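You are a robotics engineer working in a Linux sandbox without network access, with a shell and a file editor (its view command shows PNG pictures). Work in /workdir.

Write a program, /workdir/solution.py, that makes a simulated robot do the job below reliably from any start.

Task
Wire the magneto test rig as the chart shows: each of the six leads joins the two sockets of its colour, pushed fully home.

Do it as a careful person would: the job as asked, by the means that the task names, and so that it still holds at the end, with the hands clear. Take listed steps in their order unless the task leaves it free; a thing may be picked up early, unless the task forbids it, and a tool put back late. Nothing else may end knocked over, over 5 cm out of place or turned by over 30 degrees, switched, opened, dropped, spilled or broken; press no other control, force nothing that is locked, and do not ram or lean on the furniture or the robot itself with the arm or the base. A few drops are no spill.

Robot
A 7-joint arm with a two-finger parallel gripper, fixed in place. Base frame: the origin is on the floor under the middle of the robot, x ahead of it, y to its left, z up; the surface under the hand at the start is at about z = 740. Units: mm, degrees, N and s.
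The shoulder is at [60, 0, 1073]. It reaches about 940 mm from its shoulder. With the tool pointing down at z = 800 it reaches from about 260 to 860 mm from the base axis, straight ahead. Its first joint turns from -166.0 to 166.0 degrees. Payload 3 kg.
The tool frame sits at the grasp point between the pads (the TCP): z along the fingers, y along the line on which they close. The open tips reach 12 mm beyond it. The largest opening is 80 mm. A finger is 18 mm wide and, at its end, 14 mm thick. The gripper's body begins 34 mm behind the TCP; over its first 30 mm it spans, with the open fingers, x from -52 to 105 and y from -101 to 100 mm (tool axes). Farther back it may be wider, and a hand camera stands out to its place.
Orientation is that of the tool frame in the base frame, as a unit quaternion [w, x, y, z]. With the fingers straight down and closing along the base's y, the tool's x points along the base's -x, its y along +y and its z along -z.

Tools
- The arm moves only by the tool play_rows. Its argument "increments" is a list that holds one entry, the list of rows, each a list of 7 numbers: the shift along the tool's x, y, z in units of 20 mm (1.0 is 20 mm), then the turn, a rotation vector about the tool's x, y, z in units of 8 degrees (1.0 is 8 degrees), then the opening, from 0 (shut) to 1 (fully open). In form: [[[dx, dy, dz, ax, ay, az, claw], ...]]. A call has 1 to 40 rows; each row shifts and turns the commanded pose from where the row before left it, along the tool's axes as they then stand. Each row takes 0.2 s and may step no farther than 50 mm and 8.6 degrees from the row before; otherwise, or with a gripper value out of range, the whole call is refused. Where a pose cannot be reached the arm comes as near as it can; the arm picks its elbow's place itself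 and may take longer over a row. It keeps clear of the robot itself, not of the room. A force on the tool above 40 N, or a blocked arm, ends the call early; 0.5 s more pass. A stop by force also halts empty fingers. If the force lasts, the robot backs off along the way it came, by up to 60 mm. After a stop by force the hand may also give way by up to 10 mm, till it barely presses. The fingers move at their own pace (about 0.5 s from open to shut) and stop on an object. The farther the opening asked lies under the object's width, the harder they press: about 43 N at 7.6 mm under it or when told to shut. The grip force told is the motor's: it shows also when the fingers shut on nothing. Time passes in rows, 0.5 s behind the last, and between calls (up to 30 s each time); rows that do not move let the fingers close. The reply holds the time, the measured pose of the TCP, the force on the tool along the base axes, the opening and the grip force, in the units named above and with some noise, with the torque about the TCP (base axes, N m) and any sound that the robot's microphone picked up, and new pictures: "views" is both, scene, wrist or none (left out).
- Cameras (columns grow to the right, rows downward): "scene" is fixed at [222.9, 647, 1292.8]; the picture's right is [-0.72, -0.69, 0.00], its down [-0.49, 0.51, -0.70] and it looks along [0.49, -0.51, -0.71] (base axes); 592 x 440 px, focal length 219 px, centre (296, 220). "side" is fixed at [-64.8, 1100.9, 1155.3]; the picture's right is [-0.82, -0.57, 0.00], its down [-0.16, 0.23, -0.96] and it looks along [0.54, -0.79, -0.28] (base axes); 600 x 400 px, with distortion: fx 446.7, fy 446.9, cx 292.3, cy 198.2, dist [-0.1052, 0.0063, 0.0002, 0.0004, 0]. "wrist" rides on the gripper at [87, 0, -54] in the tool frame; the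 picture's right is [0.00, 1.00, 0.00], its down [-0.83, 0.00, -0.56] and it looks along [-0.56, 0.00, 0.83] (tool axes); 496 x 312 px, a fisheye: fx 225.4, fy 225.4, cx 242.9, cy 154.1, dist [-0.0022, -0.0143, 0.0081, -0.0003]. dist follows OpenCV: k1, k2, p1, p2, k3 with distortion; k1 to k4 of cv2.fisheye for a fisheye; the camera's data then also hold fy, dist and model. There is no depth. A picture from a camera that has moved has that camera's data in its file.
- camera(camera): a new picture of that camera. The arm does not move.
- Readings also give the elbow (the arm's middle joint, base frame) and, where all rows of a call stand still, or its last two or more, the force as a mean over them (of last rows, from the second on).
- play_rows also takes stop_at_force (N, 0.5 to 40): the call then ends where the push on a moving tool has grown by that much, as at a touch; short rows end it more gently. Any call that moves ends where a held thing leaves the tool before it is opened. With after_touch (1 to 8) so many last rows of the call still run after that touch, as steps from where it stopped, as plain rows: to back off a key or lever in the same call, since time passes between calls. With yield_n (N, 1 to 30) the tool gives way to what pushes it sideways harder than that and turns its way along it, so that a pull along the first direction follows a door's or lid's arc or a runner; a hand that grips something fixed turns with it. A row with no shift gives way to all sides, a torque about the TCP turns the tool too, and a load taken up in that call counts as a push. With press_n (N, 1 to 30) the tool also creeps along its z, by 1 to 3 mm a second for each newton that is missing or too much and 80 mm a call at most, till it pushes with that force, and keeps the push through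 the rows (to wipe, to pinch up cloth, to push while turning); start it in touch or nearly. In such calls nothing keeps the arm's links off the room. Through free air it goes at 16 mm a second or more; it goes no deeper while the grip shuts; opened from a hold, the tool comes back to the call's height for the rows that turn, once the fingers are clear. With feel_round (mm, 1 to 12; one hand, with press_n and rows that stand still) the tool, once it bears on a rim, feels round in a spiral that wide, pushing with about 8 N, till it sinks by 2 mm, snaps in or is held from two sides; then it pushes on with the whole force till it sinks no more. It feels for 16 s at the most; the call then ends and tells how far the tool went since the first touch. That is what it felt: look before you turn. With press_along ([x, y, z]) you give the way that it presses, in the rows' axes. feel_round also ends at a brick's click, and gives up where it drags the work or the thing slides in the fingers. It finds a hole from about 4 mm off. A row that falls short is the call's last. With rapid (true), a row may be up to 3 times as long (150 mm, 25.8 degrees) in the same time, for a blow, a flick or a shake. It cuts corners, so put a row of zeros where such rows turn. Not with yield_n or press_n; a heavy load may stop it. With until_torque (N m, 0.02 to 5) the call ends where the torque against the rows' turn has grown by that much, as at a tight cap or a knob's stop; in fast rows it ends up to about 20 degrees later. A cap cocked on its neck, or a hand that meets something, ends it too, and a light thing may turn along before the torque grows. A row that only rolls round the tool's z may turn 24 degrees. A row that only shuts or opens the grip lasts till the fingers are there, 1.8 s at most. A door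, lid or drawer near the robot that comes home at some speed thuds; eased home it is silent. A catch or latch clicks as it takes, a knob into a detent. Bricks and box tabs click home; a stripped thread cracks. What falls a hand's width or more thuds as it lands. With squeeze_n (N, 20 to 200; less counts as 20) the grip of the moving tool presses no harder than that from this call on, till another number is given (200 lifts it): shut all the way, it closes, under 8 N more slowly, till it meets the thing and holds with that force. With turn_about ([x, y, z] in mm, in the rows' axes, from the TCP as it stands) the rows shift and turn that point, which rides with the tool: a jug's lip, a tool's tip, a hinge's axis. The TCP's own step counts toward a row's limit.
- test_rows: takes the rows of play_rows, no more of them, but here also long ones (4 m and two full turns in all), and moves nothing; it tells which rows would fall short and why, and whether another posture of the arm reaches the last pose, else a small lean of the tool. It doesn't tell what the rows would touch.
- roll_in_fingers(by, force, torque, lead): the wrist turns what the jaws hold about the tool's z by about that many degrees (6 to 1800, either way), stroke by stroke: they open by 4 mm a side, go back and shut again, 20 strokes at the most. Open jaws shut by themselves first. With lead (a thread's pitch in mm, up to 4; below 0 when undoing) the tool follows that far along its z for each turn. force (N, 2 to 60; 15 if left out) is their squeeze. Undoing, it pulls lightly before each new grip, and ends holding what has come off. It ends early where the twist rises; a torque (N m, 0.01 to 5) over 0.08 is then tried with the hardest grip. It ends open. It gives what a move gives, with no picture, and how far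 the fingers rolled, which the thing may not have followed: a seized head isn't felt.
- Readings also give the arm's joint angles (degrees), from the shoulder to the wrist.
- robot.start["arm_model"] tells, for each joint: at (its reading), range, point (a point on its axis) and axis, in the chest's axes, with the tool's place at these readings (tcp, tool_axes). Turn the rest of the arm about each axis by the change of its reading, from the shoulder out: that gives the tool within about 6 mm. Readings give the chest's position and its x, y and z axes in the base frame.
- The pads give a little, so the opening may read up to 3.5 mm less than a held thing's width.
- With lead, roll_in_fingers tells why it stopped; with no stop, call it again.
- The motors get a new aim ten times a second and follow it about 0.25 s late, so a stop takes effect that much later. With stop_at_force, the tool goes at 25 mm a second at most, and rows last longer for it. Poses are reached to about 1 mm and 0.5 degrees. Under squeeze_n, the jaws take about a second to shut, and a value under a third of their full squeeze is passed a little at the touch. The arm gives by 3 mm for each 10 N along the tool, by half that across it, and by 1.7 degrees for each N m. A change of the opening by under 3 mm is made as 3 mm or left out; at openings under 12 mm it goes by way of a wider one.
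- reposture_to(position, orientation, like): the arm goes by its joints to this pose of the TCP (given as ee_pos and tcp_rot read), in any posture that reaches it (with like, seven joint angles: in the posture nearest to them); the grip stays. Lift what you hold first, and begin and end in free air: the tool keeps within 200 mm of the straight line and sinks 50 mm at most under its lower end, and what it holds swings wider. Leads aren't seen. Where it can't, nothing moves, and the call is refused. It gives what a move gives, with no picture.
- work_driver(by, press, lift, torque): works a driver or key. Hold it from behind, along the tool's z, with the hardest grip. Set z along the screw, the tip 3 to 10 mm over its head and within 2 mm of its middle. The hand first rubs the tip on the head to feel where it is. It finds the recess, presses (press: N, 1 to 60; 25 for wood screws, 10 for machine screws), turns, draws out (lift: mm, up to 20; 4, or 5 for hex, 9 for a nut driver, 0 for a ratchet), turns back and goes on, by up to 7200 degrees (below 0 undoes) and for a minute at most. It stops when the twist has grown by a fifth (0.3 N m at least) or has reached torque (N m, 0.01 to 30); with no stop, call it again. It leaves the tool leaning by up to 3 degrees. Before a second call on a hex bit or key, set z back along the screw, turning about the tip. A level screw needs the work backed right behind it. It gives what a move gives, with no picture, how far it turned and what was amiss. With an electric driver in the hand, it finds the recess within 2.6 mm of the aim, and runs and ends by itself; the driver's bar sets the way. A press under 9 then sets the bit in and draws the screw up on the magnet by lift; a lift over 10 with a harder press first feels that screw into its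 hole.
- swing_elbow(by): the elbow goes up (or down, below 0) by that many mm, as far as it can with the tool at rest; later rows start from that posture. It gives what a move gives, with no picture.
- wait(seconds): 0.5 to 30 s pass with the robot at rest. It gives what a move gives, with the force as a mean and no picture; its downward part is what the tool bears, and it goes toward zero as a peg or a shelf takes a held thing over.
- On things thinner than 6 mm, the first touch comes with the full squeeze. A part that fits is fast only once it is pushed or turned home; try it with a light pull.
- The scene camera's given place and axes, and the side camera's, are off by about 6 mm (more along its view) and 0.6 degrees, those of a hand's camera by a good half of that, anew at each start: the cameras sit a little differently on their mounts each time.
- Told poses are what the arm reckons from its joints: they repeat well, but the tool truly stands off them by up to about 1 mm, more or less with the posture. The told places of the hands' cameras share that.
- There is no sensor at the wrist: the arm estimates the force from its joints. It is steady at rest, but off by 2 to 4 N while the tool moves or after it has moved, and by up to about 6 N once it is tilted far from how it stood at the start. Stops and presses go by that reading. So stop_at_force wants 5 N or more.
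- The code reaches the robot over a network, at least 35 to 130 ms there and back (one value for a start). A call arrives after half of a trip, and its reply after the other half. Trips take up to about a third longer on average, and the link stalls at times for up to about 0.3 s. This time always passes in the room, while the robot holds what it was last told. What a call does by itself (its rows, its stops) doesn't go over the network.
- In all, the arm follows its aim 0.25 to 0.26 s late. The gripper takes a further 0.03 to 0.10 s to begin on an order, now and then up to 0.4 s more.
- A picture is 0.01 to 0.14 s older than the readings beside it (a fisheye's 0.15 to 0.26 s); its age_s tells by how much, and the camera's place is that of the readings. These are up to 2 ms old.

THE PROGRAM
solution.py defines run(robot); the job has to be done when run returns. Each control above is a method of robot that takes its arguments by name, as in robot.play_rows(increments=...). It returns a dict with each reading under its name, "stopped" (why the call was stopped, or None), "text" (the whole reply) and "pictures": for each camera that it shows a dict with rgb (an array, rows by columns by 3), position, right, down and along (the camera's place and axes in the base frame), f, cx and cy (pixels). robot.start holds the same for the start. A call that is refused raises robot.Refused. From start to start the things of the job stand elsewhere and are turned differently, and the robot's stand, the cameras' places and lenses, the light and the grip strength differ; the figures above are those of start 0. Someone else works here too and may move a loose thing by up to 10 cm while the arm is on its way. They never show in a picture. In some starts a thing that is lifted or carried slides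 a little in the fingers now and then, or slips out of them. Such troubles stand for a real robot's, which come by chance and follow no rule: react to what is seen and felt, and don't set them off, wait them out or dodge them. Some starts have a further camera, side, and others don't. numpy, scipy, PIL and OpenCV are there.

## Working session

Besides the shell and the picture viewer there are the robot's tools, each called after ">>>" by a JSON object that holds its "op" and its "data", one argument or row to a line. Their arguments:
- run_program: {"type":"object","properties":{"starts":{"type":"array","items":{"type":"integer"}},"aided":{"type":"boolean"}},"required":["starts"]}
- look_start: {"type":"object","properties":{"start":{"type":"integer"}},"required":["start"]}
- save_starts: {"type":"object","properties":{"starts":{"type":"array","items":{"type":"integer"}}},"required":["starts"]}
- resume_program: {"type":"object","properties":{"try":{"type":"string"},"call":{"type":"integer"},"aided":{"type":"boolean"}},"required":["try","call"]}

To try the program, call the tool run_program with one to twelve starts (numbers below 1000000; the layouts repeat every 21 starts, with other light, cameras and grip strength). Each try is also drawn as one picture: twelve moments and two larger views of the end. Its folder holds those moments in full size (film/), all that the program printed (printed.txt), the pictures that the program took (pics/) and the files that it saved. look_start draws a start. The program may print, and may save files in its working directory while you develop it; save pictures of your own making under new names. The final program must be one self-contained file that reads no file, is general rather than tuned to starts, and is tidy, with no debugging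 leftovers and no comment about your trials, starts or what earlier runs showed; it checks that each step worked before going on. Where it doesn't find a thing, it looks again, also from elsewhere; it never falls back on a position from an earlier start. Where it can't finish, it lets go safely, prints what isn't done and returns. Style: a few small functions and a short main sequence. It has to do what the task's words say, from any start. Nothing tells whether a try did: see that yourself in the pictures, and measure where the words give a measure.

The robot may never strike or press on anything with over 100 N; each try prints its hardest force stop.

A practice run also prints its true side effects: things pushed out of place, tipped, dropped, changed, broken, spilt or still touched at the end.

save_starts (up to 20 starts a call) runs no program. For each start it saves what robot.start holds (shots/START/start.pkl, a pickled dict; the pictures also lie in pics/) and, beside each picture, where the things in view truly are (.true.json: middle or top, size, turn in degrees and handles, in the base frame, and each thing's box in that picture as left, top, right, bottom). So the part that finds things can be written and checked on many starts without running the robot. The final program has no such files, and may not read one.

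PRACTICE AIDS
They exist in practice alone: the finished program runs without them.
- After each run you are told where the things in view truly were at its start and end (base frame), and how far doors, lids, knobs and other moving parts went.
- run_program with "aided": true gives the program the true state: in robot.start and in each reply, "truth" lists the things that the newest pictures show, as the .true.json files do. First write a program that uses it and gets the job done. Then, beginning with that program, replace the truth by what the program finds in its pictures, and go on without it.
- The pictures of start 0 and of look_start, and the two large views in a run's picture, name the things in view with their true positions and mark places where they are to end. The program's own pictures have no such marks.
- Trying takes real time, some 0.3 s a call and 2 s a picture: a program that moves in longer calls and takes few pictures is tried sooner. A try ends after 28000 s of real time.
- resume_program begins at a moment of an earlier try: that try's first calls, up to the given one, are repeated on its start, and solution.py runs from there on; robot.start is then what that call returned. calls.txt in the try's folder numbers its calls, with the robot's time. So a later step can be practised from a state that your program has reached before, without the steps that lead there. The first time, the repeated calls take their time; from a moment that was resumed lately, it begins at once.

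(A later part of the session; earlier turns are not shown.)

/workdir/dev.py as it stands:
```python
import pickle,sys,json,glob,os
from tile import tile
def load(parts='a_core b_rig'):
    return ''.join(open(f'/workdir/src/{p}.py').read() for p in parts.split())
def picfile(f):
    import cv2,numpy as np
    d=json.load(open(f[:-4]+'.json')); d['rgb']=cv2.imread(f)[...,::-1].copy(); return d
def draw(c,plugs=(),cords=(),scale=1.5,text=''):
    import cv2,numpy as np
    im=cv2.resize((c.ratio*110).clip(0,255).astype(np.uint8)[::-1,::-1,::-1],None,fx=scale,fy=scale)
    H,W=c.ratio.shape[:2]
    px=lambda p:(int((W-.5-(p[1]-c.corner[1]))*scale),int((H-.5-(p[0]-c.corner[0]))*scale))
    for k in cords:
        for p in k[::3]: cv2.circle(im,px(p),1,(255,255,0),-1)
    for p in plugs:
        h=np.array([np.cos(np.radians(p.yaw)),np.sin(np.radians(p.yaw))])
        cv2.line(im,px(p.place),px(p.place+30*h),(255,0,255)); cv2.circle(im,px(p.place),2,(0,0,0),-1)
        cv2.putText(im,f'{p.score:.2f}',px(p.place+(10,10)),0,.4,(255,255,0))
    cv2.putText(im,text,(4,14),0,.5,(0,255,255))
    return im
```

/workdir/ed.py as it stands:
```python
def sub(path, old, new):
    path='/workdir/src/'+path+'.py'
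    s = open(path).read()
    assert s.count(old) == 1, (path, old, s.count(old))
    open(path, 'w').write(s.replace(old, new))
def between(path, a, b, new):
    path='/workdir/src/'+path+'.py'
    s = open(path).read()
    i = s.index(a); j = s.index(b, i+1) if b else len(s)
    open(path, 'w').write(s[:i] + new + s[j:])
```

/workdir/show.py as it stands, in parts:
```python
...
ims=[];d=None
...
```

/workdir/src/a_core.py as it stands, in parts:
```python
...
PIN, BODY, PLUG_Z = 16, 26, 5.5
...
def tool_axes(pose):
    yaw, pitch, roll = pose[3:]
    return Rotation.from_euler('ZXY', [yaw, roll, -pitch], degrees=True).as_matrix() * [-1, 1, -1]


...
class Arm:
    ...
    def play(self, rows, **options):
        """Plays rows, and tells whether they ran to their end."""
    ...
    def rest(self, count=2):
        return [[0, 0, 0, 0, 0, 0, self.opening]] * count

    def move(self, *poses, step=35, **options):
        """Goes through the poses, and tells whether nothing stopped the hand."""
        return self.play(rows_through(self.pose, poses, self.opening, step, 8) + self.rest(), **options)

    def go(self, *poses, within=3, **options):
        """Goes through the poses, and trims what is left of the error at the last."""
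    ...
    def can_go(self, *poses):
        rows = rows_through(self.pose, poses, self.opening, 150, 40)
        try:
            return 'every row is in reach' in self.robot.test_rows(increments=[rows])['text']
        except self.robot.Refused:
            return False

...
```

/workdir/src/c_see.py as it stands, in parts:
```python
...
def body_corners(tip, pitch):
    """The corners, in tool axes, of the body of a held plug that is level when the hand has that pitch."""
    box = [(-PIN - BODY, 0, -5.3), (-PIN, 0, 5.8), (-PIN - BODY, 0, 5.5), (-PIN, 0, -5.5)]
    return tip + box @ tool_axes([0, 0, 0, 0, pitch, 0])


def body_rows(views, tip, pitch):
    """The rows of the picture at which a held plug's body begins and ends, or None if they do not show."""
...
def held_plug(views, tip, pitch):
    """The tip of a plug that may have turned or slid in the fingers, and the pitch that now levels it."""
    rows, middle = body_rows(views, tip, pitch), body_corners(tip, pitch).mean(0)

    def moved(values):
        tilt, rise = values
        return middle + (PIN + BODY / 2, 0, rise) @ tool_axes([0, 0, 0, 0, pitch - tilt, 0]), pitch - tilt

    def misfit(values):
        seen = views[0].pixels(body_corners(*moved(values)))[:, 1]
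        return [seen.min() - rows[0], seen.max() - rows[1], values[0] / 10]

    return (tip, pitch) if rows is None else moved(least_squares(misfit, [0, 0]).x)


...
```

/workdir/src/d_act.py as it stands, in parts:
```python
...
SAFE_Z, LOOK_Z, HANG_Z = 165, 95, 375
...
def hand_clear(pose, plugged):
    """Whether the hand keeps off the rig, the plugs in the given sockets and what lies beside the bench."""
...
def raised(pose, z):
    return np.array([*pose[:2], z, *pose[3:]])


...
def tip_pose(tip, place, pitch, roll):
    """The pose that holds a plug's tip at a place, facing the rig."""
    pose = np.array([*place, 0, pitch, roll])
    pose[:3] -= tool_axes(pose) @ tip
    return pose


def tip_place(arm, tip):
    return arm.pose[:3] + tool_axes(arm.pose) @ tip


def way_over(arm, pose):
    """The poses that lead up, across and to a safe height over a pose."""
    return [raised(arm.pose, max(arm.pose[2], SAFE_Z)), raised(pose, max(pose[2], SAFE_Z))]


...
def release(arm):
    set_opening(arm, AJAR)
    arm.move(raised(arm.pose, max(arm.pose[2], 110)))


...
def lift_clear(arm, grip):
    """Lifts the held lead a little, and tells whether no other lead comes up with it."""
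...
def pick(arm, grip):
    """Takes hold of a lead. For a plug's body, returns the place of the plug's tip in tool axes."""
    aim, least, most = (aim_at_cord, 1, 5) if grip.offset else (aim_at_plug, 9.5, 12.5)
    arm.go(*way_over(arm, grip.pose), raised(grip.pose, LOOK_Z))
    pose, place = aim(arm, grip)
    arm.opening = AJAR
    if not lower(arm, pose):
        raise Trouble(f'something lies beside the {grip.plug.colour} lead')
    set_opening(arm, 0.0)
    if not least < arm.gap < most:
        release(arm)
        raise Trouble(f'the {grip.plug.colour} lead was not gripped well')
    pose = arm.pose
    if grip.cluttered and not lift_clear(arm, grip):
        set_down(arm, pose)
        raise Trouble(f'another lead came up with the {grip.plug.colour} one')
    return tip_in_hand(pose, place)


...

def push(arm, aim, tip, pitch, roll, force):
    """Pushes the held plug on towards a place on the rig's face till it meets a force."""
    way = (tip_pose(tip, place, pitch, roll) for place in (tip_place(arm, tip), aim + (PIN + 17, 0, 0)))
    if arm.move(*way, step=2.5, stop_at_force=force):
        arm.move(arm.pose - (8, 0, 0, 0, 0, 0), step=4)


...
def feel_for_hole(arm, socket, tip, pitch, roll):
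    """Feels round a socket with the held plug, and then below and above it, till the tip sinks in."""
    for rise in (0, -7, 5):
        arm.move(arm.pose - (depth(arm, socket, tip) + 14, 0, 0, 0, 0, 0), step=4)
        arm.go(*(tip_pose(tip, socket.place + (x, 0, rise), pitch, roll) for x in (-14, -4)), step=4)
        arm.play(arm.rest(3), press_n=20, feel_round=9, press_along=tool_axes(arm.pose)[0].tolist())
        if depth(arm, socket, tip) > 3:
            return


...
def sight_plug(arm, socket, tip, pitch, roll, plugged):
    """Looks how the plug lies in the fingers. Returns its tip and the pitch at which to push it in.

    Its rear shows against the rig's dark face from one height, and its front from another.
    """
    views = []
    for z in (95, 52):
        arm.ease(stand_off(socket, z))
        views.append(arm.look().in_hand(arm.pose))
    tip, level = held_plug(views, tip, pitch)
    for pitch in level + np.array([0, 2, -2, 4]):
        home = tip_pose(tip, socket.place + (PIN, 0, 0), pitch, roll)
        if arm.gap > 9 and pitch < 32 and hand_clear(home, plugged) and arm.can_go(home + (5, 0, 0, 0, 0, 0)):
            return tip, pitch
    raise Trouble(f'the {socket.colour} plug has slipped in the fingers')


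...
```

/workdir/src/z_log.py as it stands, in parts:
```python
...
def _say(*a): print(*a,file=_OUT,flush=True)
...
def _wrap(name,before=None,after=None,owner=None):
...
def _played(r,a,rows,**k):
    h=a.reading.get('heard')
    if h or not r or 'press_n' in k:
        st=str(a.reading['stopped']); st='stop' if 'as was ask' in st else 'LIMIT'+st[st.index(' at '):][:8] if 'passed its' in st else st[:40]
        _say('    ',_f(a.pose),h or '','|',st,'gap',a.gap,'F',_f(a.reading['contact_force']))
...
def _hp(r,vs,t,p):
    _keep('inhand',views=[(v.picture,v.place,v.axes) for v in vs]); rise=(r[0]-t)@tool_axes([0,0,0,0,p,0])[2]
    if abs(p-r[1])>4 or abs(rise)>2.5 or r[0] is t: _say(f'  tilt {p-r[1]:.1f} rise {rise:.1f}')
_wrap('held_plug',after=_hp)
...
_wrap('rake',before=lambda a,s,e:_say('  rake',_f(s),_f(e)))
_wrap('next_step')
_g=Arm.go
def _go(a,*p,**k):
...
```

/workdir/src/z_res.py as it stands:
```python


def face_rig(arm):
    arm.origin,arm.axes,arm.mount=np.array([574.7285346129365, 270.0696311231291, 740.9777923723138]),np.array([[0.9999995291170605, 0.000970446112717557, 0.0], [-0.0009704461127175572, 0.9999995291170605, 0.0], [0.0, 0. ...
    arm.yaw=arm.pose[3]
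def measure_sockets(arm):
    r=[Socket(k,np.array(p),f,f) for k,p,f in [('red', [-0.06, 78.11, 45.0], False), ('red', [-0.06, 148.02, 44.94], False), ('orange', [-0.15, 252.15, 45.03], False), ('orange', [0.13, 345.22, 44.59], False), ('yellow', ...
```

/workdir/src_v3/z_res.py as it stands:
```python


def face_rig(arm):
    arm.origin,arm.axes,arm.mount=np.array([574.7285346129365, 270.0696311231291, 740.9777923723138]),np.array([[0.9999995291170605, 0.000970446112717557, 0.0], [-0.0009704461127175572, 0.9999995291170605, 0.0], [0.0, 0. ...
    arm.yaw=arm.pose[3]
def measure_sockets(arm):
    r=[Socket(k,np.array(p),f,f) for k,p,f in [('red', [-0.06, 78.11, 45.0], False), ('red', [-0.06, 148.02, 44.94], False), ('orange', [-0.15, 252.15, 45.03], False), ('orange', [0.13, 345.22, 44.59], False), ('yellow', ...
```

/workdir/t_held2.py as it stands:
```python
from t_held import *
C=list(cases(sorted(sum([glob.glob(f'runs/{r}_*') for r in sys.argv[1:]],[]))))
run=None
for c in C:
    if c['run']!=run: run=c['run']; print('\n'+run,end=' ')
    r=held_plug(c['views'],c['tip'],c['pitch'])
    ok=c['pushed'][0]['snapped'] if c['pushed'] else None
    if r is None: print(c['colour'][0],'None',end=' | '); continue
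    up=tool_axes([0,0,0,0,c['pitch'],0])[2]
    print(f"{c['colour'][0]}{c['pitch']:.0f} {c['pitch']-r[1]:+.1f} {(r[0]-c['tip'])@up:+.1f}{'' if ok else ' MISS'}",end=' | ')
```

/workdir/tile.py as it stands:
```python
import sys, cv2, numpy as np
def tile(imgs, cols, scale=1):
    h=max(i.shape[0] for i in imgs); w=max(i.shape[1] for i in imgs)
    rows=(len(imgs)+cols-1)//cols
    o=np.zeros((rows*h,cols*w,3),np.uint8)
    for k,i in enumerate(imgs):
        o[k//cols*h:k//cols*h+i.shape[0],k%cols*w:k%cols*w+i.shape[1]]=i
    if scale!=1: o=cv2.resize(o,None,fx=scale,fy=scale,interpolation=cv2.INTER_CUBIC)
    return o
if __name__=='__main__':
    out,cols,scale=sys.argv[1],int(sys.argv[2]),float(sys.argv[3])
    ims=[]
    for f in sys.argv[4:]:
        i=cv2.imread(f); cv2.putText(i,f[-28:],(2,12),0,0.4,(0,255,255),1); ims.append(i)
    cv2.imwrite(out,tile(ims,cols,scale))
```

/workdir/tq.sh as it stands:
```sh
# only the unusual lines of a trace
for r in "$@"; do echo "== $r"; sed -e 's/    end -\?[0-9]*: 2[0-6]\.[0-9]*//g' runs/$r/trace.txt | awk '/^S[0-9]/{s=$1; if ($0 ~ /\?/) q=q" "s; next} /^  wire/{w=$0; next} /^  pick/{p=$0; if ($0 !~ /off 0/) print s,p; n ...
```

```bash
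cd /workdir && cat > solution.py <<'E'
def run(robot):
    r=robot.start
    print(r['ee_pos'], r['contact_force'], r['finger_gap'], r.get('stopped'), r.get('heard'))
    def tr():
        c=robot.camera(camera='scene')
        for t in c.get('truth',[]):
            if 'blue' in str(t): print(t)
    tr()
E
grep -n -B3 -A8 "wire blue" runs/031_start57/trace.txt | cut -c1-200
```

```text
14-    end -148: 25.5S3 t=263 n=11 r(-204,451,92)(-196,129,-88) o(-107,411,84)(-134,91,-84) y(-275,-303,-92)(-265,17,88) b(-76,96,-76)(-152,406,100) w(-51,-45,80)(-98,-365,-92)
15-  rake [-74 -311 15 0 12 0] [-160 -311 14 0 5 0]
16-S4 t=316 n=9 r(-196,129,-88)(-204,451,92) o(-107,411,84)(-134,91,-84) y(-275,-302,-92)(-265,17,88) b(-76,96,-76)(-152,407,100) w(-172,-360,-88)(-60,-63,56)
17:  wire blue 200 roll 0.0 slant 62
18-  pick blue [-151 402 15 100 10 0] clr 1.5 off 0 cost 0
19-     [-15 199 53 0 10 -0] snap | stop gap 11.3 F [1 -2 2]
20-    end 200: 25.75S5 t=387 n=11 r(-154,134,-72)(-204,450,92) o(-135,91,-84)(-108,410,84) y(-275,-303,-92)(-266,17,88) b(-237,15,-108) w(-60,-63,56)(-172,-360,-88)
21-  shift to [-198 208 14 -3 10 0]
22-  pick blue [-224 50 14 64 10 0] clr 0.3 off 42 cost 7
23-S6 t=441 n=9 r(-166,131,-80)(-204,451,92) o(-134,91,-88)(-107,411,84) y(-275,-302,-92)(-265,18,88) b(-249,226,148) w(-173,-361,-88)(-59,-63,56)
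24:  wire blue 26 roll 0.0
25-  pick blue [-245 224 15 148 10 0] clr 1.5 off 0 cost 0
26-     [-15 25 52 0 12 -0] snap | stop gap 11.3 F [6 -1 1]
27-    end 26: 27.25
28-S7 t=506 n=11 r(-166,131,-80)(-204,451,92) o(-93,86,-80)(-108,406,84) y(-273,-302,-92)(-265,17,88) w(-60,-63,56)(-173,-360,-88)
29-  wire white -345 roll -0.0 slant -62
30-  pick white [-173 -357 14 -88 0 0] clr 1.5 off 0 cost 6
31-     [-18 -346 51 -0 2 0]  | stop gap 11.3 F [4 -1 -0]
32-     [-12 -346 51 -0 -1 -0] snap | None gap 11.3 F [-29 -2 7]
```

>>> {"op": "resume_program", "data": {
  "try": "031_start57",
  "call": 329,
  "aided": true
}}

```text
start 57: the program ran to its end; ended at 484 s after 1 calls; force stops 0; side effects: rig blue lead b is still touched; picture: runs/032_start57/film.png
truly, at the start (base frame, mm): orange lead middle [397.0, 521.0, 742.0]; orange plug middle [418.0, 685.0, 746.0], turned 86.0 degrees; orange plug middle [391.0, 357.0, 746.0], turned 122.0 degrees; blue lead middle [410.0, 521.0, 744.0]; blue plug middle [372.0, 681.0, 746.0], turned 102.0 degrees; blue plug middle [450.0, 361.0, 746.0], turned 19.0 degrees; red lead middle [326.0, 559.0, 742.0]; red plug middle [322.0, 724.0, 746.0], turned 19.0 degrees; red plug middle [330.0, 394.0, 746.0], turned 27.0 degrees; yellow lead middle [256.0, 128.0, 742.0]; yellow plug middle [261.0, 293.0, 746.0], turned 164.0 degrees; yellow plug middle [251.0, -37.0, 746.0], turned 165.0 degrees; green lead middle [414.0, -45.0, 744.0]; green plug middle [489.0, 101.0, 746.0], turned -123.0 degrees; green plug middle [355.0, -199.0, 746.0], turned 164.0 degrees; white lead middle [451.0, 65.0, 742.0]
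truly, at the end (base frame, mm): orange lead middle [413.0, 516.0, 742.0]; orange plug middle [417.0, 681.0, 746.0], turned 55.0 degrees; orange plug middle [433.0, 352.0, 746.0], turned 84.0 degrees; blue lead middle [442.0, 375.0, 766.0]; blue plug middle [516.0, 470.0, 785.0], turned -6.0 degrees; blue plug middle [514.0, 296.0, 785.0], turned -90.0 degrees; red lead middle [335.0, 560.0, 742.0]; red plug middle [321.0, 724.0, 746.0], turned 81.0 degrees; red plug middle [361.0, 396.0, 746.0], turned -171.0 degrees; yellow lead middle [256.0, 128.0, 742.0]; yellow plug middle [261.0, 293.0, 746.0], turned 143.0 degrees; yellow plug middle [251.0, -37.0, 746.0], turned 133.0 degrees; green lead middle [429.0, 164.0, 763.0]; green plug middle [516.0, 122.0, 785.0], turned -36.0 degrees; green plug middle [516.0, 192.0, 785.0], turned 115.0 degrees; white lead middle [389.0, 64.0, 742.0]
[510.5, 295.3, 792.8] [5.5, -0.9, 1.2] 11.3 stopped in row 17: the force on the tool changed by as much as was asked; the commanded pose now lies on the row's line, as far along as the tool got snap
{'name': 'blue lead', 'centre': [442.0, 375.0, 766.0], 'corners': [[493.0, 470.0, 785.0], [450.0, 455.0, 775.0], [413.0, 322.0, 756.0], [491.0, 296.0, 785.0]], 'top_z': 786.0}
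{'name': 'blue plug', 'centre': [516.0, 470.0, 785.0], 'size': [12.0, 12.0, 50.0], 'yaw': -6.0, 'tilt': 90, 'foot_top_z': [779.0, 791.0]}
{'name': 'blue plug', 'centre': [514.0, 296.0, 785.0], 'size': [12.0, 12.0, 50.0], 'yaw': -90.0, 'tilt': 90, 'foot_top_z': [779.0, 791.0]}
```

```bash
cd /workdir && cat > solution.py <<'E'
import numpy as np
from scipy.spatial.transform import Rotation
def run(robot):
    r=robot.start
    def show(r):
        print(r['clock'],r['ee_pos'], r['contact_force'], r['finger_gap'], r.get('stopped'), r.get('heard'))
        c=robot.camera(camera='scene')
        print('   ',[t['centre'] for t in c.get('truth',[]) if t['name']=='blue plug'])
    show(r)
    ax=Rotation.from_quat(np.roll(r['tcp_rot'],-1)).as_matrix()
    for n,cnt in ((10,3),(15,3),(20,3),(25,5),(30,5)):
        r=robot.play_rows(increments=[[[0,0,0,0,0,0,0]]*cnt],press_n=n,press_along=ax[0].tolist())
        show(r); print(r['text'][-300:] if n==10 else '')
    r=robot.play_rows(increments=[[[0,0,0,0,0,0,.3]]*3]); show(r)
E
```

```text
(no output)
```

>>> {"op": "resume_program", "data": {
  "try": "031_start57",
  "call": 329,
  "aided": true
}}

```text
start 57: the program ran to its end; ended at 493 s after 13 calls; force stops 0; side effects: none; picture: runs/033_start57/film.png
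truly, at the start (base frame, mm): orange lead middle [397.0, 521.0, 742.0]; orange plug middle [418.0, 685.0, 746.0], turned 86.0 degrees; orange plug middle [391.0, 357.0, 746.0], turned 122.0 degrees; blue lead middle [410.0, 521.0, 744.0]; blue plug middle [372.0, 681.0, 746.0], turned 102.0 degrees; blue plug middle [450.0, 361.0, 746.0], turned 19.0 degrees; red lead middle [326.0, 559.0, 742.0]; red plug middle [322.0, 724.0, 746.0], turned 19.0 degrees; red plug middle [330.0, 394.0, 746.0], turned 27.0 degrees; yellow lead middle [256.0, 128.0, 742.0]; yellow plug middle [261.0, 293.0, 746.0], turned 164.0 degrees; yellow plug middle [251.0, -37.0, 746.0], turned 165.0 degrees; green lead middle [414.0, -45.0, 744.0]; green plug middle [489.0, 101.0, 746.0], turned -123.0 degrees; green plug middle [355.0, -199.0, 746.0], turned 164.0 degrees; white lead middle [451.0, 65.0, 742.0]
truly, at the end (base frame, mm): orange lead middle [413.0, 516.0, 742.0]; orange plug middle [417.0, 681.0, 746.0], turned 55.0 degrees; orange plug middle [433.0, 352.0, 746.0], turned 26.0 degrees; blue lead middle [443.0, 376.0, 766.0]; blue plug middle [516.0, 470.0, 785.0], turned -2.0 degrees; blue plug middle [516.0, 296.0, 785.0], turned -90.0 degrees; red lead middle [335.0, 560.0, 742.0]; red plug middle [321.0, 724.0, 746.0], turned 81.0 degrees; red plug middle [361.0, 396.0, 746.0], turned -171.0 degrees; yellow lead middle [256.0, 128.0, 742.0]; yellow plug middle [261.0, 293.0, 746.0], turned 143.0 degrees; yellow plug middle [251.0, -37.0, 746.0], turned 133.0 degrees; green lead middle [429.0, 164.0, 763.0]; green plug middle [516.0, 122.0, 785.0], turned -36.0 degrees; green plug middle [516.0, 192.0, 785.0], turned 115.0 degrees; white lead middle [389.0, 64.0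, 742.0]
483.5 [510.5, 295.3, 792.8] [5.5, -0.9, 1.2] 11.3 stopped in row 17: the force on the tool changed by as much as was asked; the commanded pose now lies on the row's line, as far along as the tool got snap
    [[516.0, 470.0, 785.0], [514.0, 296.0, 785.0]]
484.8 [512.0, 295.2, 792.7] [-11.2, -2.9, 4.9] 11.3 None None
    [[516.0, 470.0, 785.0], [516.0, 296.0, 785.0]]

finger_gap: 11.3
gripper_force: 26.4
joint angles: [36.0, 26.9, -4.5, 133.2, -25.8, 11.0, 57.1]
elbow: [239.1, 121.9, 1318.0]
joints allow a turn about the tool's z of: [130.0, -290.0]
chest position: [-0.3, -0.2, 1073.1]
chest axes: [[1.0, 0.0, 0.0003], [0.0, 1.0, 0.0001], [-0.0003, -0.0001, 1.0]]
486.1 [512.0, 295.3, 792.7] [-16.5, -4.0, 6.4] 11.3 None None
    [[516.0, 470.0, 785.0], [516.0, 296.0, 785.0]]

487.4 [512.1, 295.3, 792.7] [-21.7, -5.0, 7.4] 11.3 None None
    [[516.0, 470.0, 785.0], [516.0, 296.0, 785.0]]

489.1 [512.1, 295.3, 792.7] [-23.6, -5.1, 5.9] 11.3 None None
    [[516.0, 470.0, 785.0], [516.0, 296.0, 785.0]]

490.8 [512.7, 295.3, 792.8] [-28.3, -5.9, 7.3] 11.3 None None
    [[516.0, 470.0, 785.0], [516.0, 296.0, 785.0]]

493.1 [512.7, 295.2, 792.8] [-0.1, -0.1, 2.1] 24.2 None None
    [[516.0, 470.0, 785.0], [516.0, 296.0, 785.0]]
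```

```bash
cd /workdir && python3 - <<'E'
from ed import *
sub('d_act','''def push(arm, aim, tip, pitch, roll, force):
    """Pushes the held plug on towards a place on the rig's face till it meets a force."""
    way = (tip_pose(tip, place, pitch, roll) for place in (tip_place(arm, tip), aim + (PIN + 17, 0, 0)))
    if arm.move(*way, step=2.5, stop_at_force=force):
        arm.move(arm.pose - (8, 0, 0, 0, 0, 0), step=4)
''','''def press(arm, force, **options):
    arm.play(arm.rest(3), press_n=force, press_along=tool_axes(arm.pose)[0].tolist(), **options)


def push(arm, aim, tip, pitch, roll, force):
    """Pushes the held plug on towards a place on the rig's face till it meets a force, and keeps it pressed."""
    way = (tip_pose(tip, place, pitch, roll) for place in (tip_place(arm, tip), aim + (PIN + 17, 0, 0)))
    arm.move(*way, step=2.5, stop_at_force=force)
    press(arm, 15)
''')
sub('d_act',"        arm.play(arm.rest(3), press_n=20, feel_round=9, press_along=tool_axes(arm.pose)[0].tolist())\n","        press(arm, 20, feel_round=9)\n")
E
sh tq.sh 031_start42; cat show.py
```

```text
== 031_start42
cal [576.  319.6 740.8] [ 2.25 -0.86 -3.12  0.11 -0.15 -0.19] 9 views
S0   shift to [-150 300 14 104 0 0]
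S1   rake [-37 151 16 0 20 0] [-160 151 14 0 5 0]
S6   wire green -148 roll 0.0 slant -66   pick green [-197 38 15 88 10 0] clr 1.5 off 0 cost 0
S6      [-32 -147 55 -0 10 -0]  | stop gap 11.0 F [-2 -1 1]
S6   feel [-31.   -0.   13.5]
S7   shift to [-94 -78 14 -51 10 0]
S7   pick green [-138 -31 14 -65 10 0] clr 0.3 off 138 cost 24
S8   wire green -78 roll 0.0   pick green [-152 63 15 108 10 0] clr 1.5 off 0 cost 0
S8   tilt 26.2 rise 10.0
S8   !! sight_plug the green plug has slipped in the fingers
S9   wire green -78 roll 0.0   pick green [-189 43 15 84 10 0] clr 1.5 off 0 cost 0
S9   !! pick the green lead was not gripped well
S10   wire green -78 roll 0.0   pick green [-189 43 15 97 10 0] clr 1.5 off 0 cost 6
S10   !! pick the green lead was not gripped well
S10   !! take_stock a red socket could not be looked at
S11   shift to [-180 60 13 124 0 0]
S11   !! pick the green lead was not gripped well
S12   wire green -78 roll 0.0   pick green [-192 45 14 79 0 0] clr 1.5 off 0 cost 9
S12   !! pick the green lead was not gripped well
S13   shift to [-210 0 15 139 10 0]
S13   !! pick the green lead was not gripped well
S14   rake [-149 -43 15 0 12 0] [-230 -43 14 0 5 0]
S15   wire green -78 roll 0.0   pick green [-248 -6 18 92 10 0] clr 4.5 off 0 cost 25
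S15   !! pick the green lead was not gripped well
S16   shift to [-175 -54 12 146 0 0]
S16   pick green [-239 -44 12 119 0 0] clr 0.3 off 42 cost 10
S17   wire green -78 roll 0.0   pick green [-219 2 13 80 0 0] clr 1.5 off 0 cost 2
S17   tilt 2.4 rise 2.8
S17      [-20 -77 50 0 1 -0]  | stop gap 11.0 F [-1 2 4]
S20   wire white -345 roll -0.0 slant -62   pick white [-250 50 15 252 10 0] clr 1.5 off 0 cost 4
S20   !! pick the white lead was not gripped well
S23   wire white -345 roll -0.0 slant -62   pick white [-252 55 16 239 20 0] clr 1.5 off 0 cost 9
S23      [-33 -345 55 -0 19 0]  | stop gap 11.0 F [-1 -2 2]
S23   feel [-28.8  -0.   19.7]
S24   wire white -252 roll 0.0   pick white [-188 -136 15 100 10 0] clr 1.5 off 0 cost 0
S24      [-33 -251 53 0 8 -1]  | stop gap 11.0 F [-5 -0 4]
S24   feel [-31.4  -0.   13.5]
S24 check_all True 1588
low score:  S7 S8 S9 S10 S11 S12 S13 S14 S15 S16 S17 S18 S19 S20 S21 S22 S23
from dev import *
exec(load('a_core b_rig c_see'))
import time
ims=[];d=None
args=sys.argv[1:]
items=[]
for a in args:
    if '_' in a: d=a; L=[l for l in pickle.load(open(f'runs/{d}/log.pkl','rb')) if l['tag']=='survey']
    elif a=='all': items+=[(d,i,L[i]) for i in range(len(L))]
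    else: items.append((d,int(a),L[int(a)]))
for d,i,l in items:
    c=Survey([View(*v[:3]) for v in l['views']])
    P=[p for n in COLOURS for p in c.plugs(n)]
    ims.append(draw(c,P,[np.repeat(c.cord(p),3,0) for p in P] if os.environ.get('C') else [],scale=.6 if len(items)>6 else .9,text=f'{d} S{i}'))
cv2.imwrite('v/a.png',tile(ims,3 if len(items)>6 else 2))
```

```bash
cd /workdir && python3 show.py 031_start42 7 8 9 15 && cat > t_close.py <<'E'
from dev import *
exec(load('a_core b_rig c_see'))
d=sys.argv[1]; L=pickle.load(open(f'runs/{d}/log.pkl','rb')); n=-1; ims=[]
want=set(map(int,sys.argv[2:]))
for l in L:
    if l['tag']=='survey': n+=1
    if n in want and l['tag'] in('close','inhand'):
        for v in l['views']:
            im=np.ascontiguousarray(v[0]['rgb'][...,::-1]); cv2.putText(im,f"S{n} {l['tag']}",(5,20),0,.6,(255,255,255),2); ims.append(im)
cv2.imwrite('v/b.png',tile(ims,3))
E
python3 t_close.py 031_start42 8 9 10 15 20
```

```text
(no output)
```

View /workdir/v/a.png

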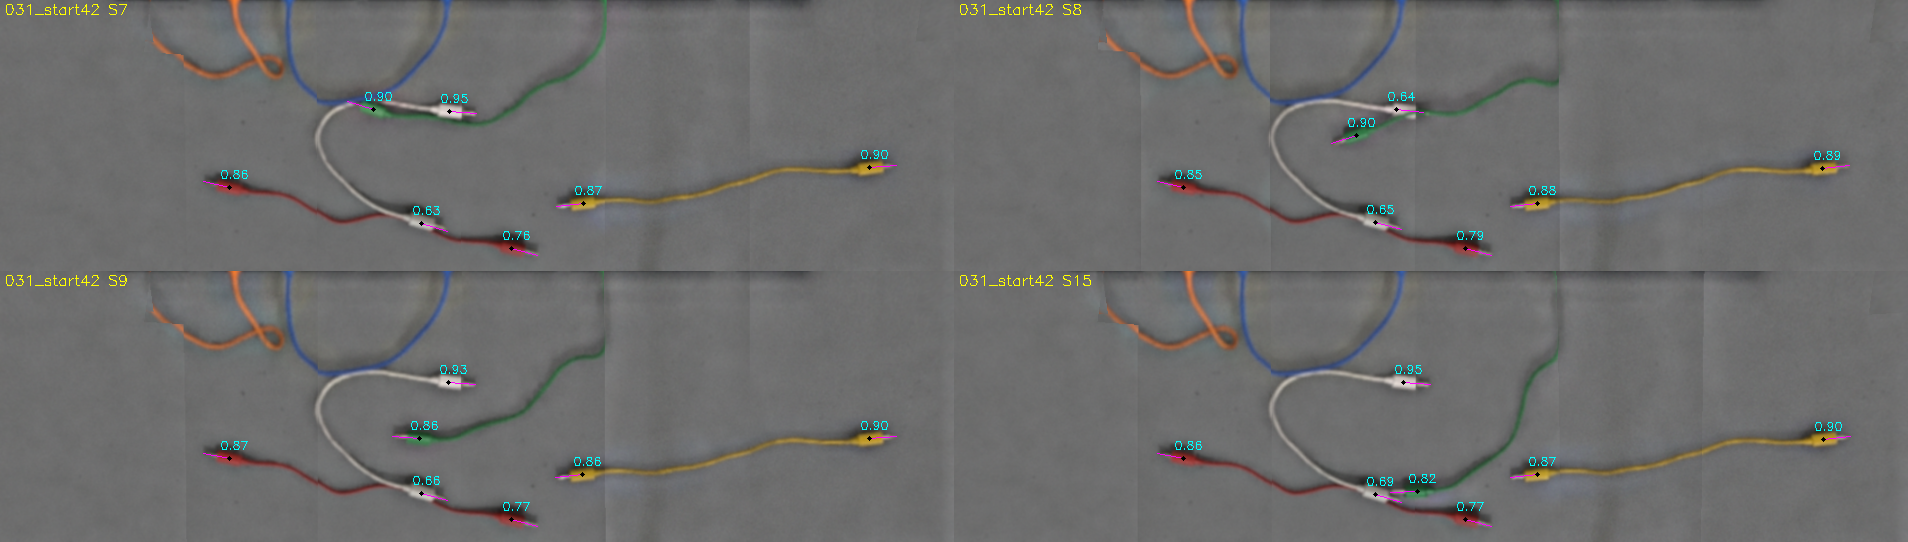

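View /workdir/v/b.png

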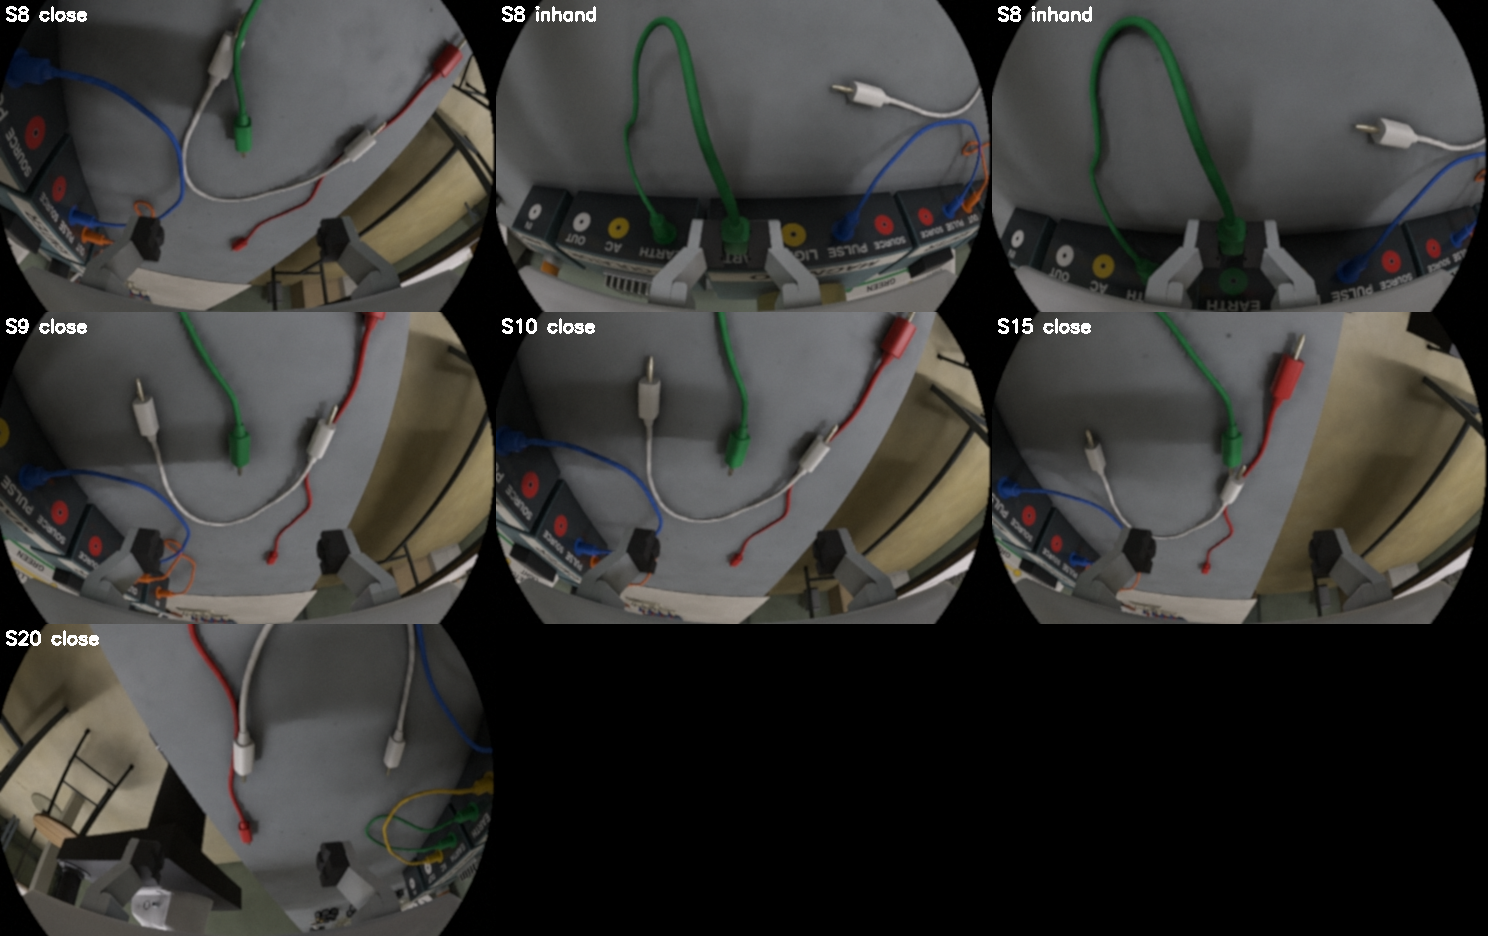

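```bash
cd /workdir && grep -o "S[0-9]* t=[0-9]*" runs/031_start42/trace.txt | tr '\n' ' '; T=$(grep -o "S9 t=[0-9]*" runs/031_start42/trace.txt | cut -d= -f2); awk -v t=$T '$2>t-1 && $2<t+25' runs/031_start42/calls.txt
```

```text
S0 t=58 S1 t=125 S2 t=170 S3 t=244 S4 t=311 S5 t=391 S6 t=467 S7 t=547 S8 t=598 S9 t=668 S10 t=709 S11 t=762 S12 t=802 S13 t=841 S14 t=882 S15 t=926 S16 t=969 S17 t=1026 S18 t=1094 S19 t=1173 S20 t=1242 S21 t=1293 S22 t=1367 S23 t=1430 S24 t=1515 541 667.8 s play_rows
542 670.4 s test_rows
543 670.5 s test_rows
544 670.6 s test_rows
545 675.2 s play_rows
546 676.5 s play_rows
547 676.6 s camera
548 680.2 s play_rows
549 682.4 s play_rows
550 683.9 s play_rows
551 685.3 s play_rows
552 686.9 s play_rows
553 688.1 s play_rows
554 689.4 s play_rows
555 691.2 s play_rows
556 691.3 s test_rows
557 691.4 s test_rows
```

```bash
cd /workdir && cat > solution.py <<'E'
import numpy as np
def run(robot):
    r=robot.start
    def show(r):
        print(r['clock'],r['ee_pos'], r['contact_force'], r['finger_gap'], r['gripper_force'], r.get('stopped'), r.get('heard'))
        c=robot.camera(camera='wrist')
        print('   ',[t for t in c.get('truth',[]) if t['name']=='green plug'])
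    show(r)
    for k in range(3):
        r=robot.play_rows(increments=[[[0,0,0,0,0,0,0]]*3]); show(r)
E
```

```text
(no output)
```

>>> {"op": "resume_program", "data": {
  "try": "031_start42",
  "call": 549,
  "aided": true
}}

```text
start 42: the program ran to its end; ended at 687 s after 7 calls; force stops 0; side effects: rig green lead b is still touched; picture: runs/034_start42/film.png
truly, at the start (base frame, mm): orange lead middle [533.0, 577.0, 742.0]; orange plug middle [541.0, 742.0, 746.0], turned 20.0 degrees; orange plug middle [524.0, 412.0, 746.0], turned 32.0 degrees; blue lead middle [457.0, 466.0, 742.0]; blue plug middle [411.0, 625.0, 746.0], turned 179.0 degrees; blue plug middle [503.0, 308.0, 746.0], turned -179.0 degrees; red lead middle [331.0, 422.0, 742.0]; red plug middle [366.0, 583.0, 746.0], turned 6.0 degrees; red plug middle [296.0, 261.0, 746.0], turned 13.0 degrees; yellow lead middle [366.0, 28.0, 742.0]; yellow plug middle [346.0, 192.0, 746.0], turned 172.0 degrees; yellow plug middle [386.0, -136.0, 746.0], turned 173.0 degrees; green lead middle [391.0, 205.0, 744.0]; green plug middle [379.0, 369.0, 746.0], turned -166.0 degrees; green plug middle [422.0, 44.0, 746.0], turned -76.0 degrees; white lead middle [416.0, 122.0, 744.0]
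truly, at the end (base frame, mm): orange lead middle [506.0, 584.0, 759.0]; orange plug middle [566.0, 572.0, 785.0], turned -91.0 degrees; orange plug middle [566.0, 665.0, 785.0], turned 102.0 degrees; blue lead middle [489.0, 439.0, 767.0]; blue plug middle [566.0, 520.0, 785.0], turned -19.0 degrees; blue plug middle [566.0, 346.0, 785.0], turned -122.0 degrees; red lead middle [330.0, 422.0, 742.0]; red plug middle [366.0, 583.0, 746.0], turned -111.0 degrees; red plug middle [296.0, 261.0, 746.0], turned -97.0 degrees; yellow lead middle [366.0, 28.0, 742.0]; yellow plug middle [346.0, 192.0, 746.0], turned 172.0 degrees; yellow plug middle [386.0, -136.0, 746.0], turned 173.0 degrees; green lead middle [449.0, 233.0, 754.0]; green plug middle [566.0, 172.0, 785.0], turned 46.0 degrees; green plug middle [387.0, 373.0, 748.0], turned 174.0 degrees; white lead middle [411.0, 432.0, 744.0]
682.4 [386.7, 365.8, 755.5] [0.8, -0.3, 0.6] 24.0 0.1 None None
    [{'name': 'green plug', 'centre': [566.0, 172.0, 785.0], 'size': [12.0, 12.0, 50.0], 'yaw': 46.0, 'tilt': 90, 'foot_top_z': [779.0, 791.0]}, {'name': 'green plug', 'centre': [388.0, 373.0, 748.0], 'size': [12.0, 12.0, 50.0], 'yaw': 174.0, 'tilt': 90, 'foot_top_z': [740.0, 757.0]}]
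684.0 [386.5, 366.2, 755.5] [0.2, -0.5, 0.3] 15.5 42.1 None None
    [{'name': 'green plug', 'centre': [566.0, 172.0, 785.0], 'size': [12.0, 12.0, 50.0], 'yaw': 46.0, 'tilt': 90, 'foot_top_z': [779.0, 791.0]}, {'name': 'green plug', 'centre': [387.0, 373.0, 748.0], 'size': [12.0, 12.0, 50.0], 'yaw': 174.0, 'tilt': 90, 'foot_top_z': [740.0, 757.0]}]
685.3 [386.5, 366.2, 755.5] [0.3, -0.5, 0.3] 15.5 42.4 None None
    [{'name': 'green plug', 'centre': [566.0, 172.0, 785.0], 'size': [12.0, 12.0, 50.0], 'yaw': 46.0, 'tilt': 90, 'foot_top_z': [779.0, 791.0]}, {'name': 'green plug', 'centre': [387.0, 373.0, 748.0], 'size': [12.0, 12.0, 50.0], 'yaw': 174.0, 'tilt': 90, 'foot_top_z': [740.0, 757.0]}]
686.7 [386.5, 366.2, 755.5] [0.4, -0.6, 0.5] 15.5 41.7 None None
    [{'name': 'green plug', 'centre': [566.0, 172.0, 785.0], 'size': [12.0, 12.0, 50.0], 'yaw': 46.0, 'tilt': 90, 'foot_top_z': [779.0, 791.0]}, {'name': 'green plug', 'centre': [387.0, 373.0, 748.0], 'size': [12.0, 12.0, 50.0], 'yaw': 174.0, 'tilt': 90, 'foot_top_z': [740.0, 757.0]}]
```

```bash
cd /workdir && cat res.py && python3 - <<'E'
from ed import *
sub('d_act','''    aim, least, most = (aim_at_cord, 1, 5) if grip.offset else (aim_at_plug, 9.5, 12.5)
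    arm.go(*way_over(arm, grip.pose), raised(grip.pose, LOOK_Z))
    pose, place = aim(arm, grip)
''','''    aim, least, most = (aim_at_cord, 1, 5) if grip.offset else (aim_at_plug, 9.5, 12.5)
    arm.go(*way_over(arm, grip.pose), raised(grip.pose, LOOK_Z))
    pose, place = aim(arm, grip)
''')
sub('d_act','''    if not least < arm.gap < most:
        release(arm)
''','''    on_edge = not grip.offset and not grip.cluttered and 14.5 < arm.gap < 17
    if not (least < arm.gap < most or on_edge):
        release(arm)
''')
sub('d_act',"    if grip.cluttered and not lift_clear(arm, grip):","    if (grip.cluttered or on_edge) and not lift_clear(arm, grip):")
sub('c_see','''    """The tip of a plug that may have turned or slid in the fingers, and the pitch that now levels it."""
    rows, middle = body_rows(views, tip, pitch), body_corners(tip, pitch).mean(0)

    def moved(values):
        tilt, rise = values
        return''','''    """The tip of a plug that may have turned or slid in the fingers, and the pitch that now levels it.

    The tip is given at the underside of its rounded point, and a slight tilt is left to the socket.
    """
    rows, middle = body_rows(views, tip, pitch), body_corners(tip, pitch).mean(0)
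    if rows is None:
        return tip, pitch

    def moved(tilt, rise):
        return''')
sub('c_see',"body_corners(*moved(values))","body_corners(*moved(*values))")
sub('c_see','''    return (tip, pitch) if rows is None else moved(least_squares(misfit, [0, 0]).x)
''','''    tilt, rise = least_squares(misfit, [0, 0]).x
    return moved(tilt, rise - 2)[0], pitch - tilt + np.clip(tilt, -1, 3)
''')
sub('d_act','''    tip, level = held_plug(views, tip, pitch)
    for pitch in level + np.array([0, 2, -2, 4]):
        home = tip_pose(tip, socket.place + (PIN, 0, 0), pitch, roll)
        if arm.gap > 9 and pitch < 32 and hand_clear(home, plugged) and arm.can_go(home + (5, 0, 0, 0, 0, 0)):
            return tip, pitch
''','''    tip, level = held_plug(views, tip, pitch)
    if arm.gap > 9 and level < max(pitch + 2, 23):
        for pitch in level + np.array([0, 2, -2, 4]):
            home = tip_pose(tip, socket.place + (PIN, 0, 0), pitch, roll)
            if hand_clear(home, plugged) and arm.can_go(home + (5, 0, 0, 0, 0, 0)):
                return tip, pitch
''')
sub('z_log',"if abs(p-r[1])>4 or abs(rise)>2.5 or r[0] is t:","if abs(p-r[1])>3 or abs(rise+.7)>2.5 or r[0] is t:")
sub('z_log',"_wrap('next_step')","_wrap('next_step')\n_wrap('set_opening',after=lambda r,a,o:o==0 and not(10<a.gap<12 or 1<a.gap<4) and _say('    gap',a.gap))")
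sub('z_log',"if h or not r or 'press_n' in k:","if h or not r or 'feel_round' in k:")
E
python3 res.py 031_start42 9; sh mk.sh src/z_log.py src/z_res.py
```

```text
# python3 res.py RUN SURVEYINDEX  -> src/z_res.py : skips the calibration, for resume_program
import pickle,sys,numpy as np
LL=pickle.load(open(f'runs/{sys.argv[1]}/log.pkl','rb')); c=LL[0]
l=[l for l in LL if l['tag']=='survey'][int(sys.argv[2])]
S=[(k,np.round(p,2).tolist(),f) for (k,p),f in zip(c['S'],l['filled'])]
print('clock',l['clock'])
open('src/z_res.py','w').write(f"""

def face_rig(arm):
    arm.origin,arm.axes,arm.mount=np.array({c['origin'].tolist()}),np.array({c['axes'].tolist()}),np.array({c['mount'].tolist()})
    arm.yaw=arm.pose[3]
def measure_sockets(arm):
    r=[Socket(k,np.array(p),f,f) for k,p,f in {S}]; _cal(r,arm); return r
""")
clock 667.8
```

```bash
cd /workdir && python3 - <<'E'
from ed import *
sub('c_see',"    The tip is given at the underside of its rounded point, and a slight tilt is left to the socket.","    The outline makes the plug look a little high. A slight tilt is left for the socket to right.")
E
sh mk.sh src/z_log.py src/z_res.py
```

```text
(no output)
```

>>> {"op": "resume_program", "data": {
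  "try": "031_start42",
  "call": 541
}}

```text
start 42: the program ran to its end; ended at 1210 s after 375 calls; force stops 0; side effects: none; picture: runs/035_start42/film.png
truly, at the start (base frame, mm): orange lead middle [533.0, 577.0, 742.0]; orange plug middle [541.0, 742.0, 746.0], turned 20.0 degrees; orange plug middle [524.0, 412.0, 746.0], turned 32.0 degrees; blue lead middle [457.0, 466.0, 742.0]; blue plug middle [411.0, 625.0, 746.0], turned 179.0 degrees; blue plug middle [503.0, 308.0, 746.0], turned -179.0 degrees; red lead middle [331.0, 422.0, 742.0]; red plug middle [366.0, 583.0, 746.0], turned 6.0 degrees; red plug middle [296.0, 261.0, 746.0], turned 13.0 degrees; yellow lead middle [366.0, 28.0, 742.0]; yellow plug middle [346.0, 192.0, 746.0], turned 172.0 degrees; yellow plug middle [386.0, -136.0, 746.0], turned 173.0 degrees; green lead middle [391.0, 205.0, 744.0]; green plug middle [379.0, 369.0, 746.0], turned -166.0 degrees; green plug middle [422.0, 44.0, 746.0], turned -76.0 degrees; white lead middle [416.0, 122.0, 744.0]
truly, at the end (base frame, mm): orange lead middle [506.0, 584.0, 759.0]; orange plug middle [566.0, 572.0, 785.0], turned -91.0 degrees; orange plug middle [566.0, 665.0, 785.0], turned 102.0 degrees; blue lead middle [491.0, 440.0, 762.0]; blue plug middle [566.0, 520.0, 785.0], turned -19.0 degrees; blue plug middle [566.0, 346.0, 785.0], turned -124.0 degrees; red lead middle [495.0, 402.0, 763.0]; red plug middle [566.0, 468.0, 785.0], turned -70.0 degrees; red plug middle [566.0, 398.0, 785.0], turned 17.0 degrees; yellow lead middle [489.0, 214.0, 767.0]; yellow plug middle [566.0, 120.0, 785.0], turned -157.0 degrees; yellow plug middle [566.0, 294.0, 785.0], turned 111.0 degrees; green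 lead middle [486.0, 198.0, 761.0]; green plug middle [566.0, 172.0, 785.0], turned 50.0 degrees; green plug middle [566.0, 242.0, 785.0], turned 90.0 degrees; white lead middle [479.0, 31.0, 764.0]
All six leads are wired.
```

```bash
cd /workdir && sh tq.sh 035_start42; python3 t_held2.py 035; sh mk.sh src/z_log.py; cp solution.py sol_036.py
```

```text
== 035_start42
cal [576.  319.6 740.8] [ 2.25 -0.86 -3.12  0.11 -0.15 -0.19] 0 views
S0   wire green -78 roll 0.0   pick green [-189 43 15 84 10 0] clr 1.5 off 0 cost 0
S0     gap 15.5
S0   tilt 0.0 rise 2.9
S3   wire white -345 roll -0.0 slant -62   pick white [-249 51 15 256 10 0] clr 1.5 off 0 cost 6
S3     gap 14.8
S6   wire red 78 roll 0.0   pick red [-197 -74 15 252 10 0] clr 1.5 off 0 cost 12
S6 check_all True 1208
low score:  S0 S1 S2 S3

035_start42 g10 +0.0 +2.9 | y10 +0.0 +0.0 | y10 +0.0 -0.6 | w10 -1.1 +1.6 | w10 +0.0 +0.3 | r10 +0.0 -0.3 | r10 +0.0 -0.6 | 
```

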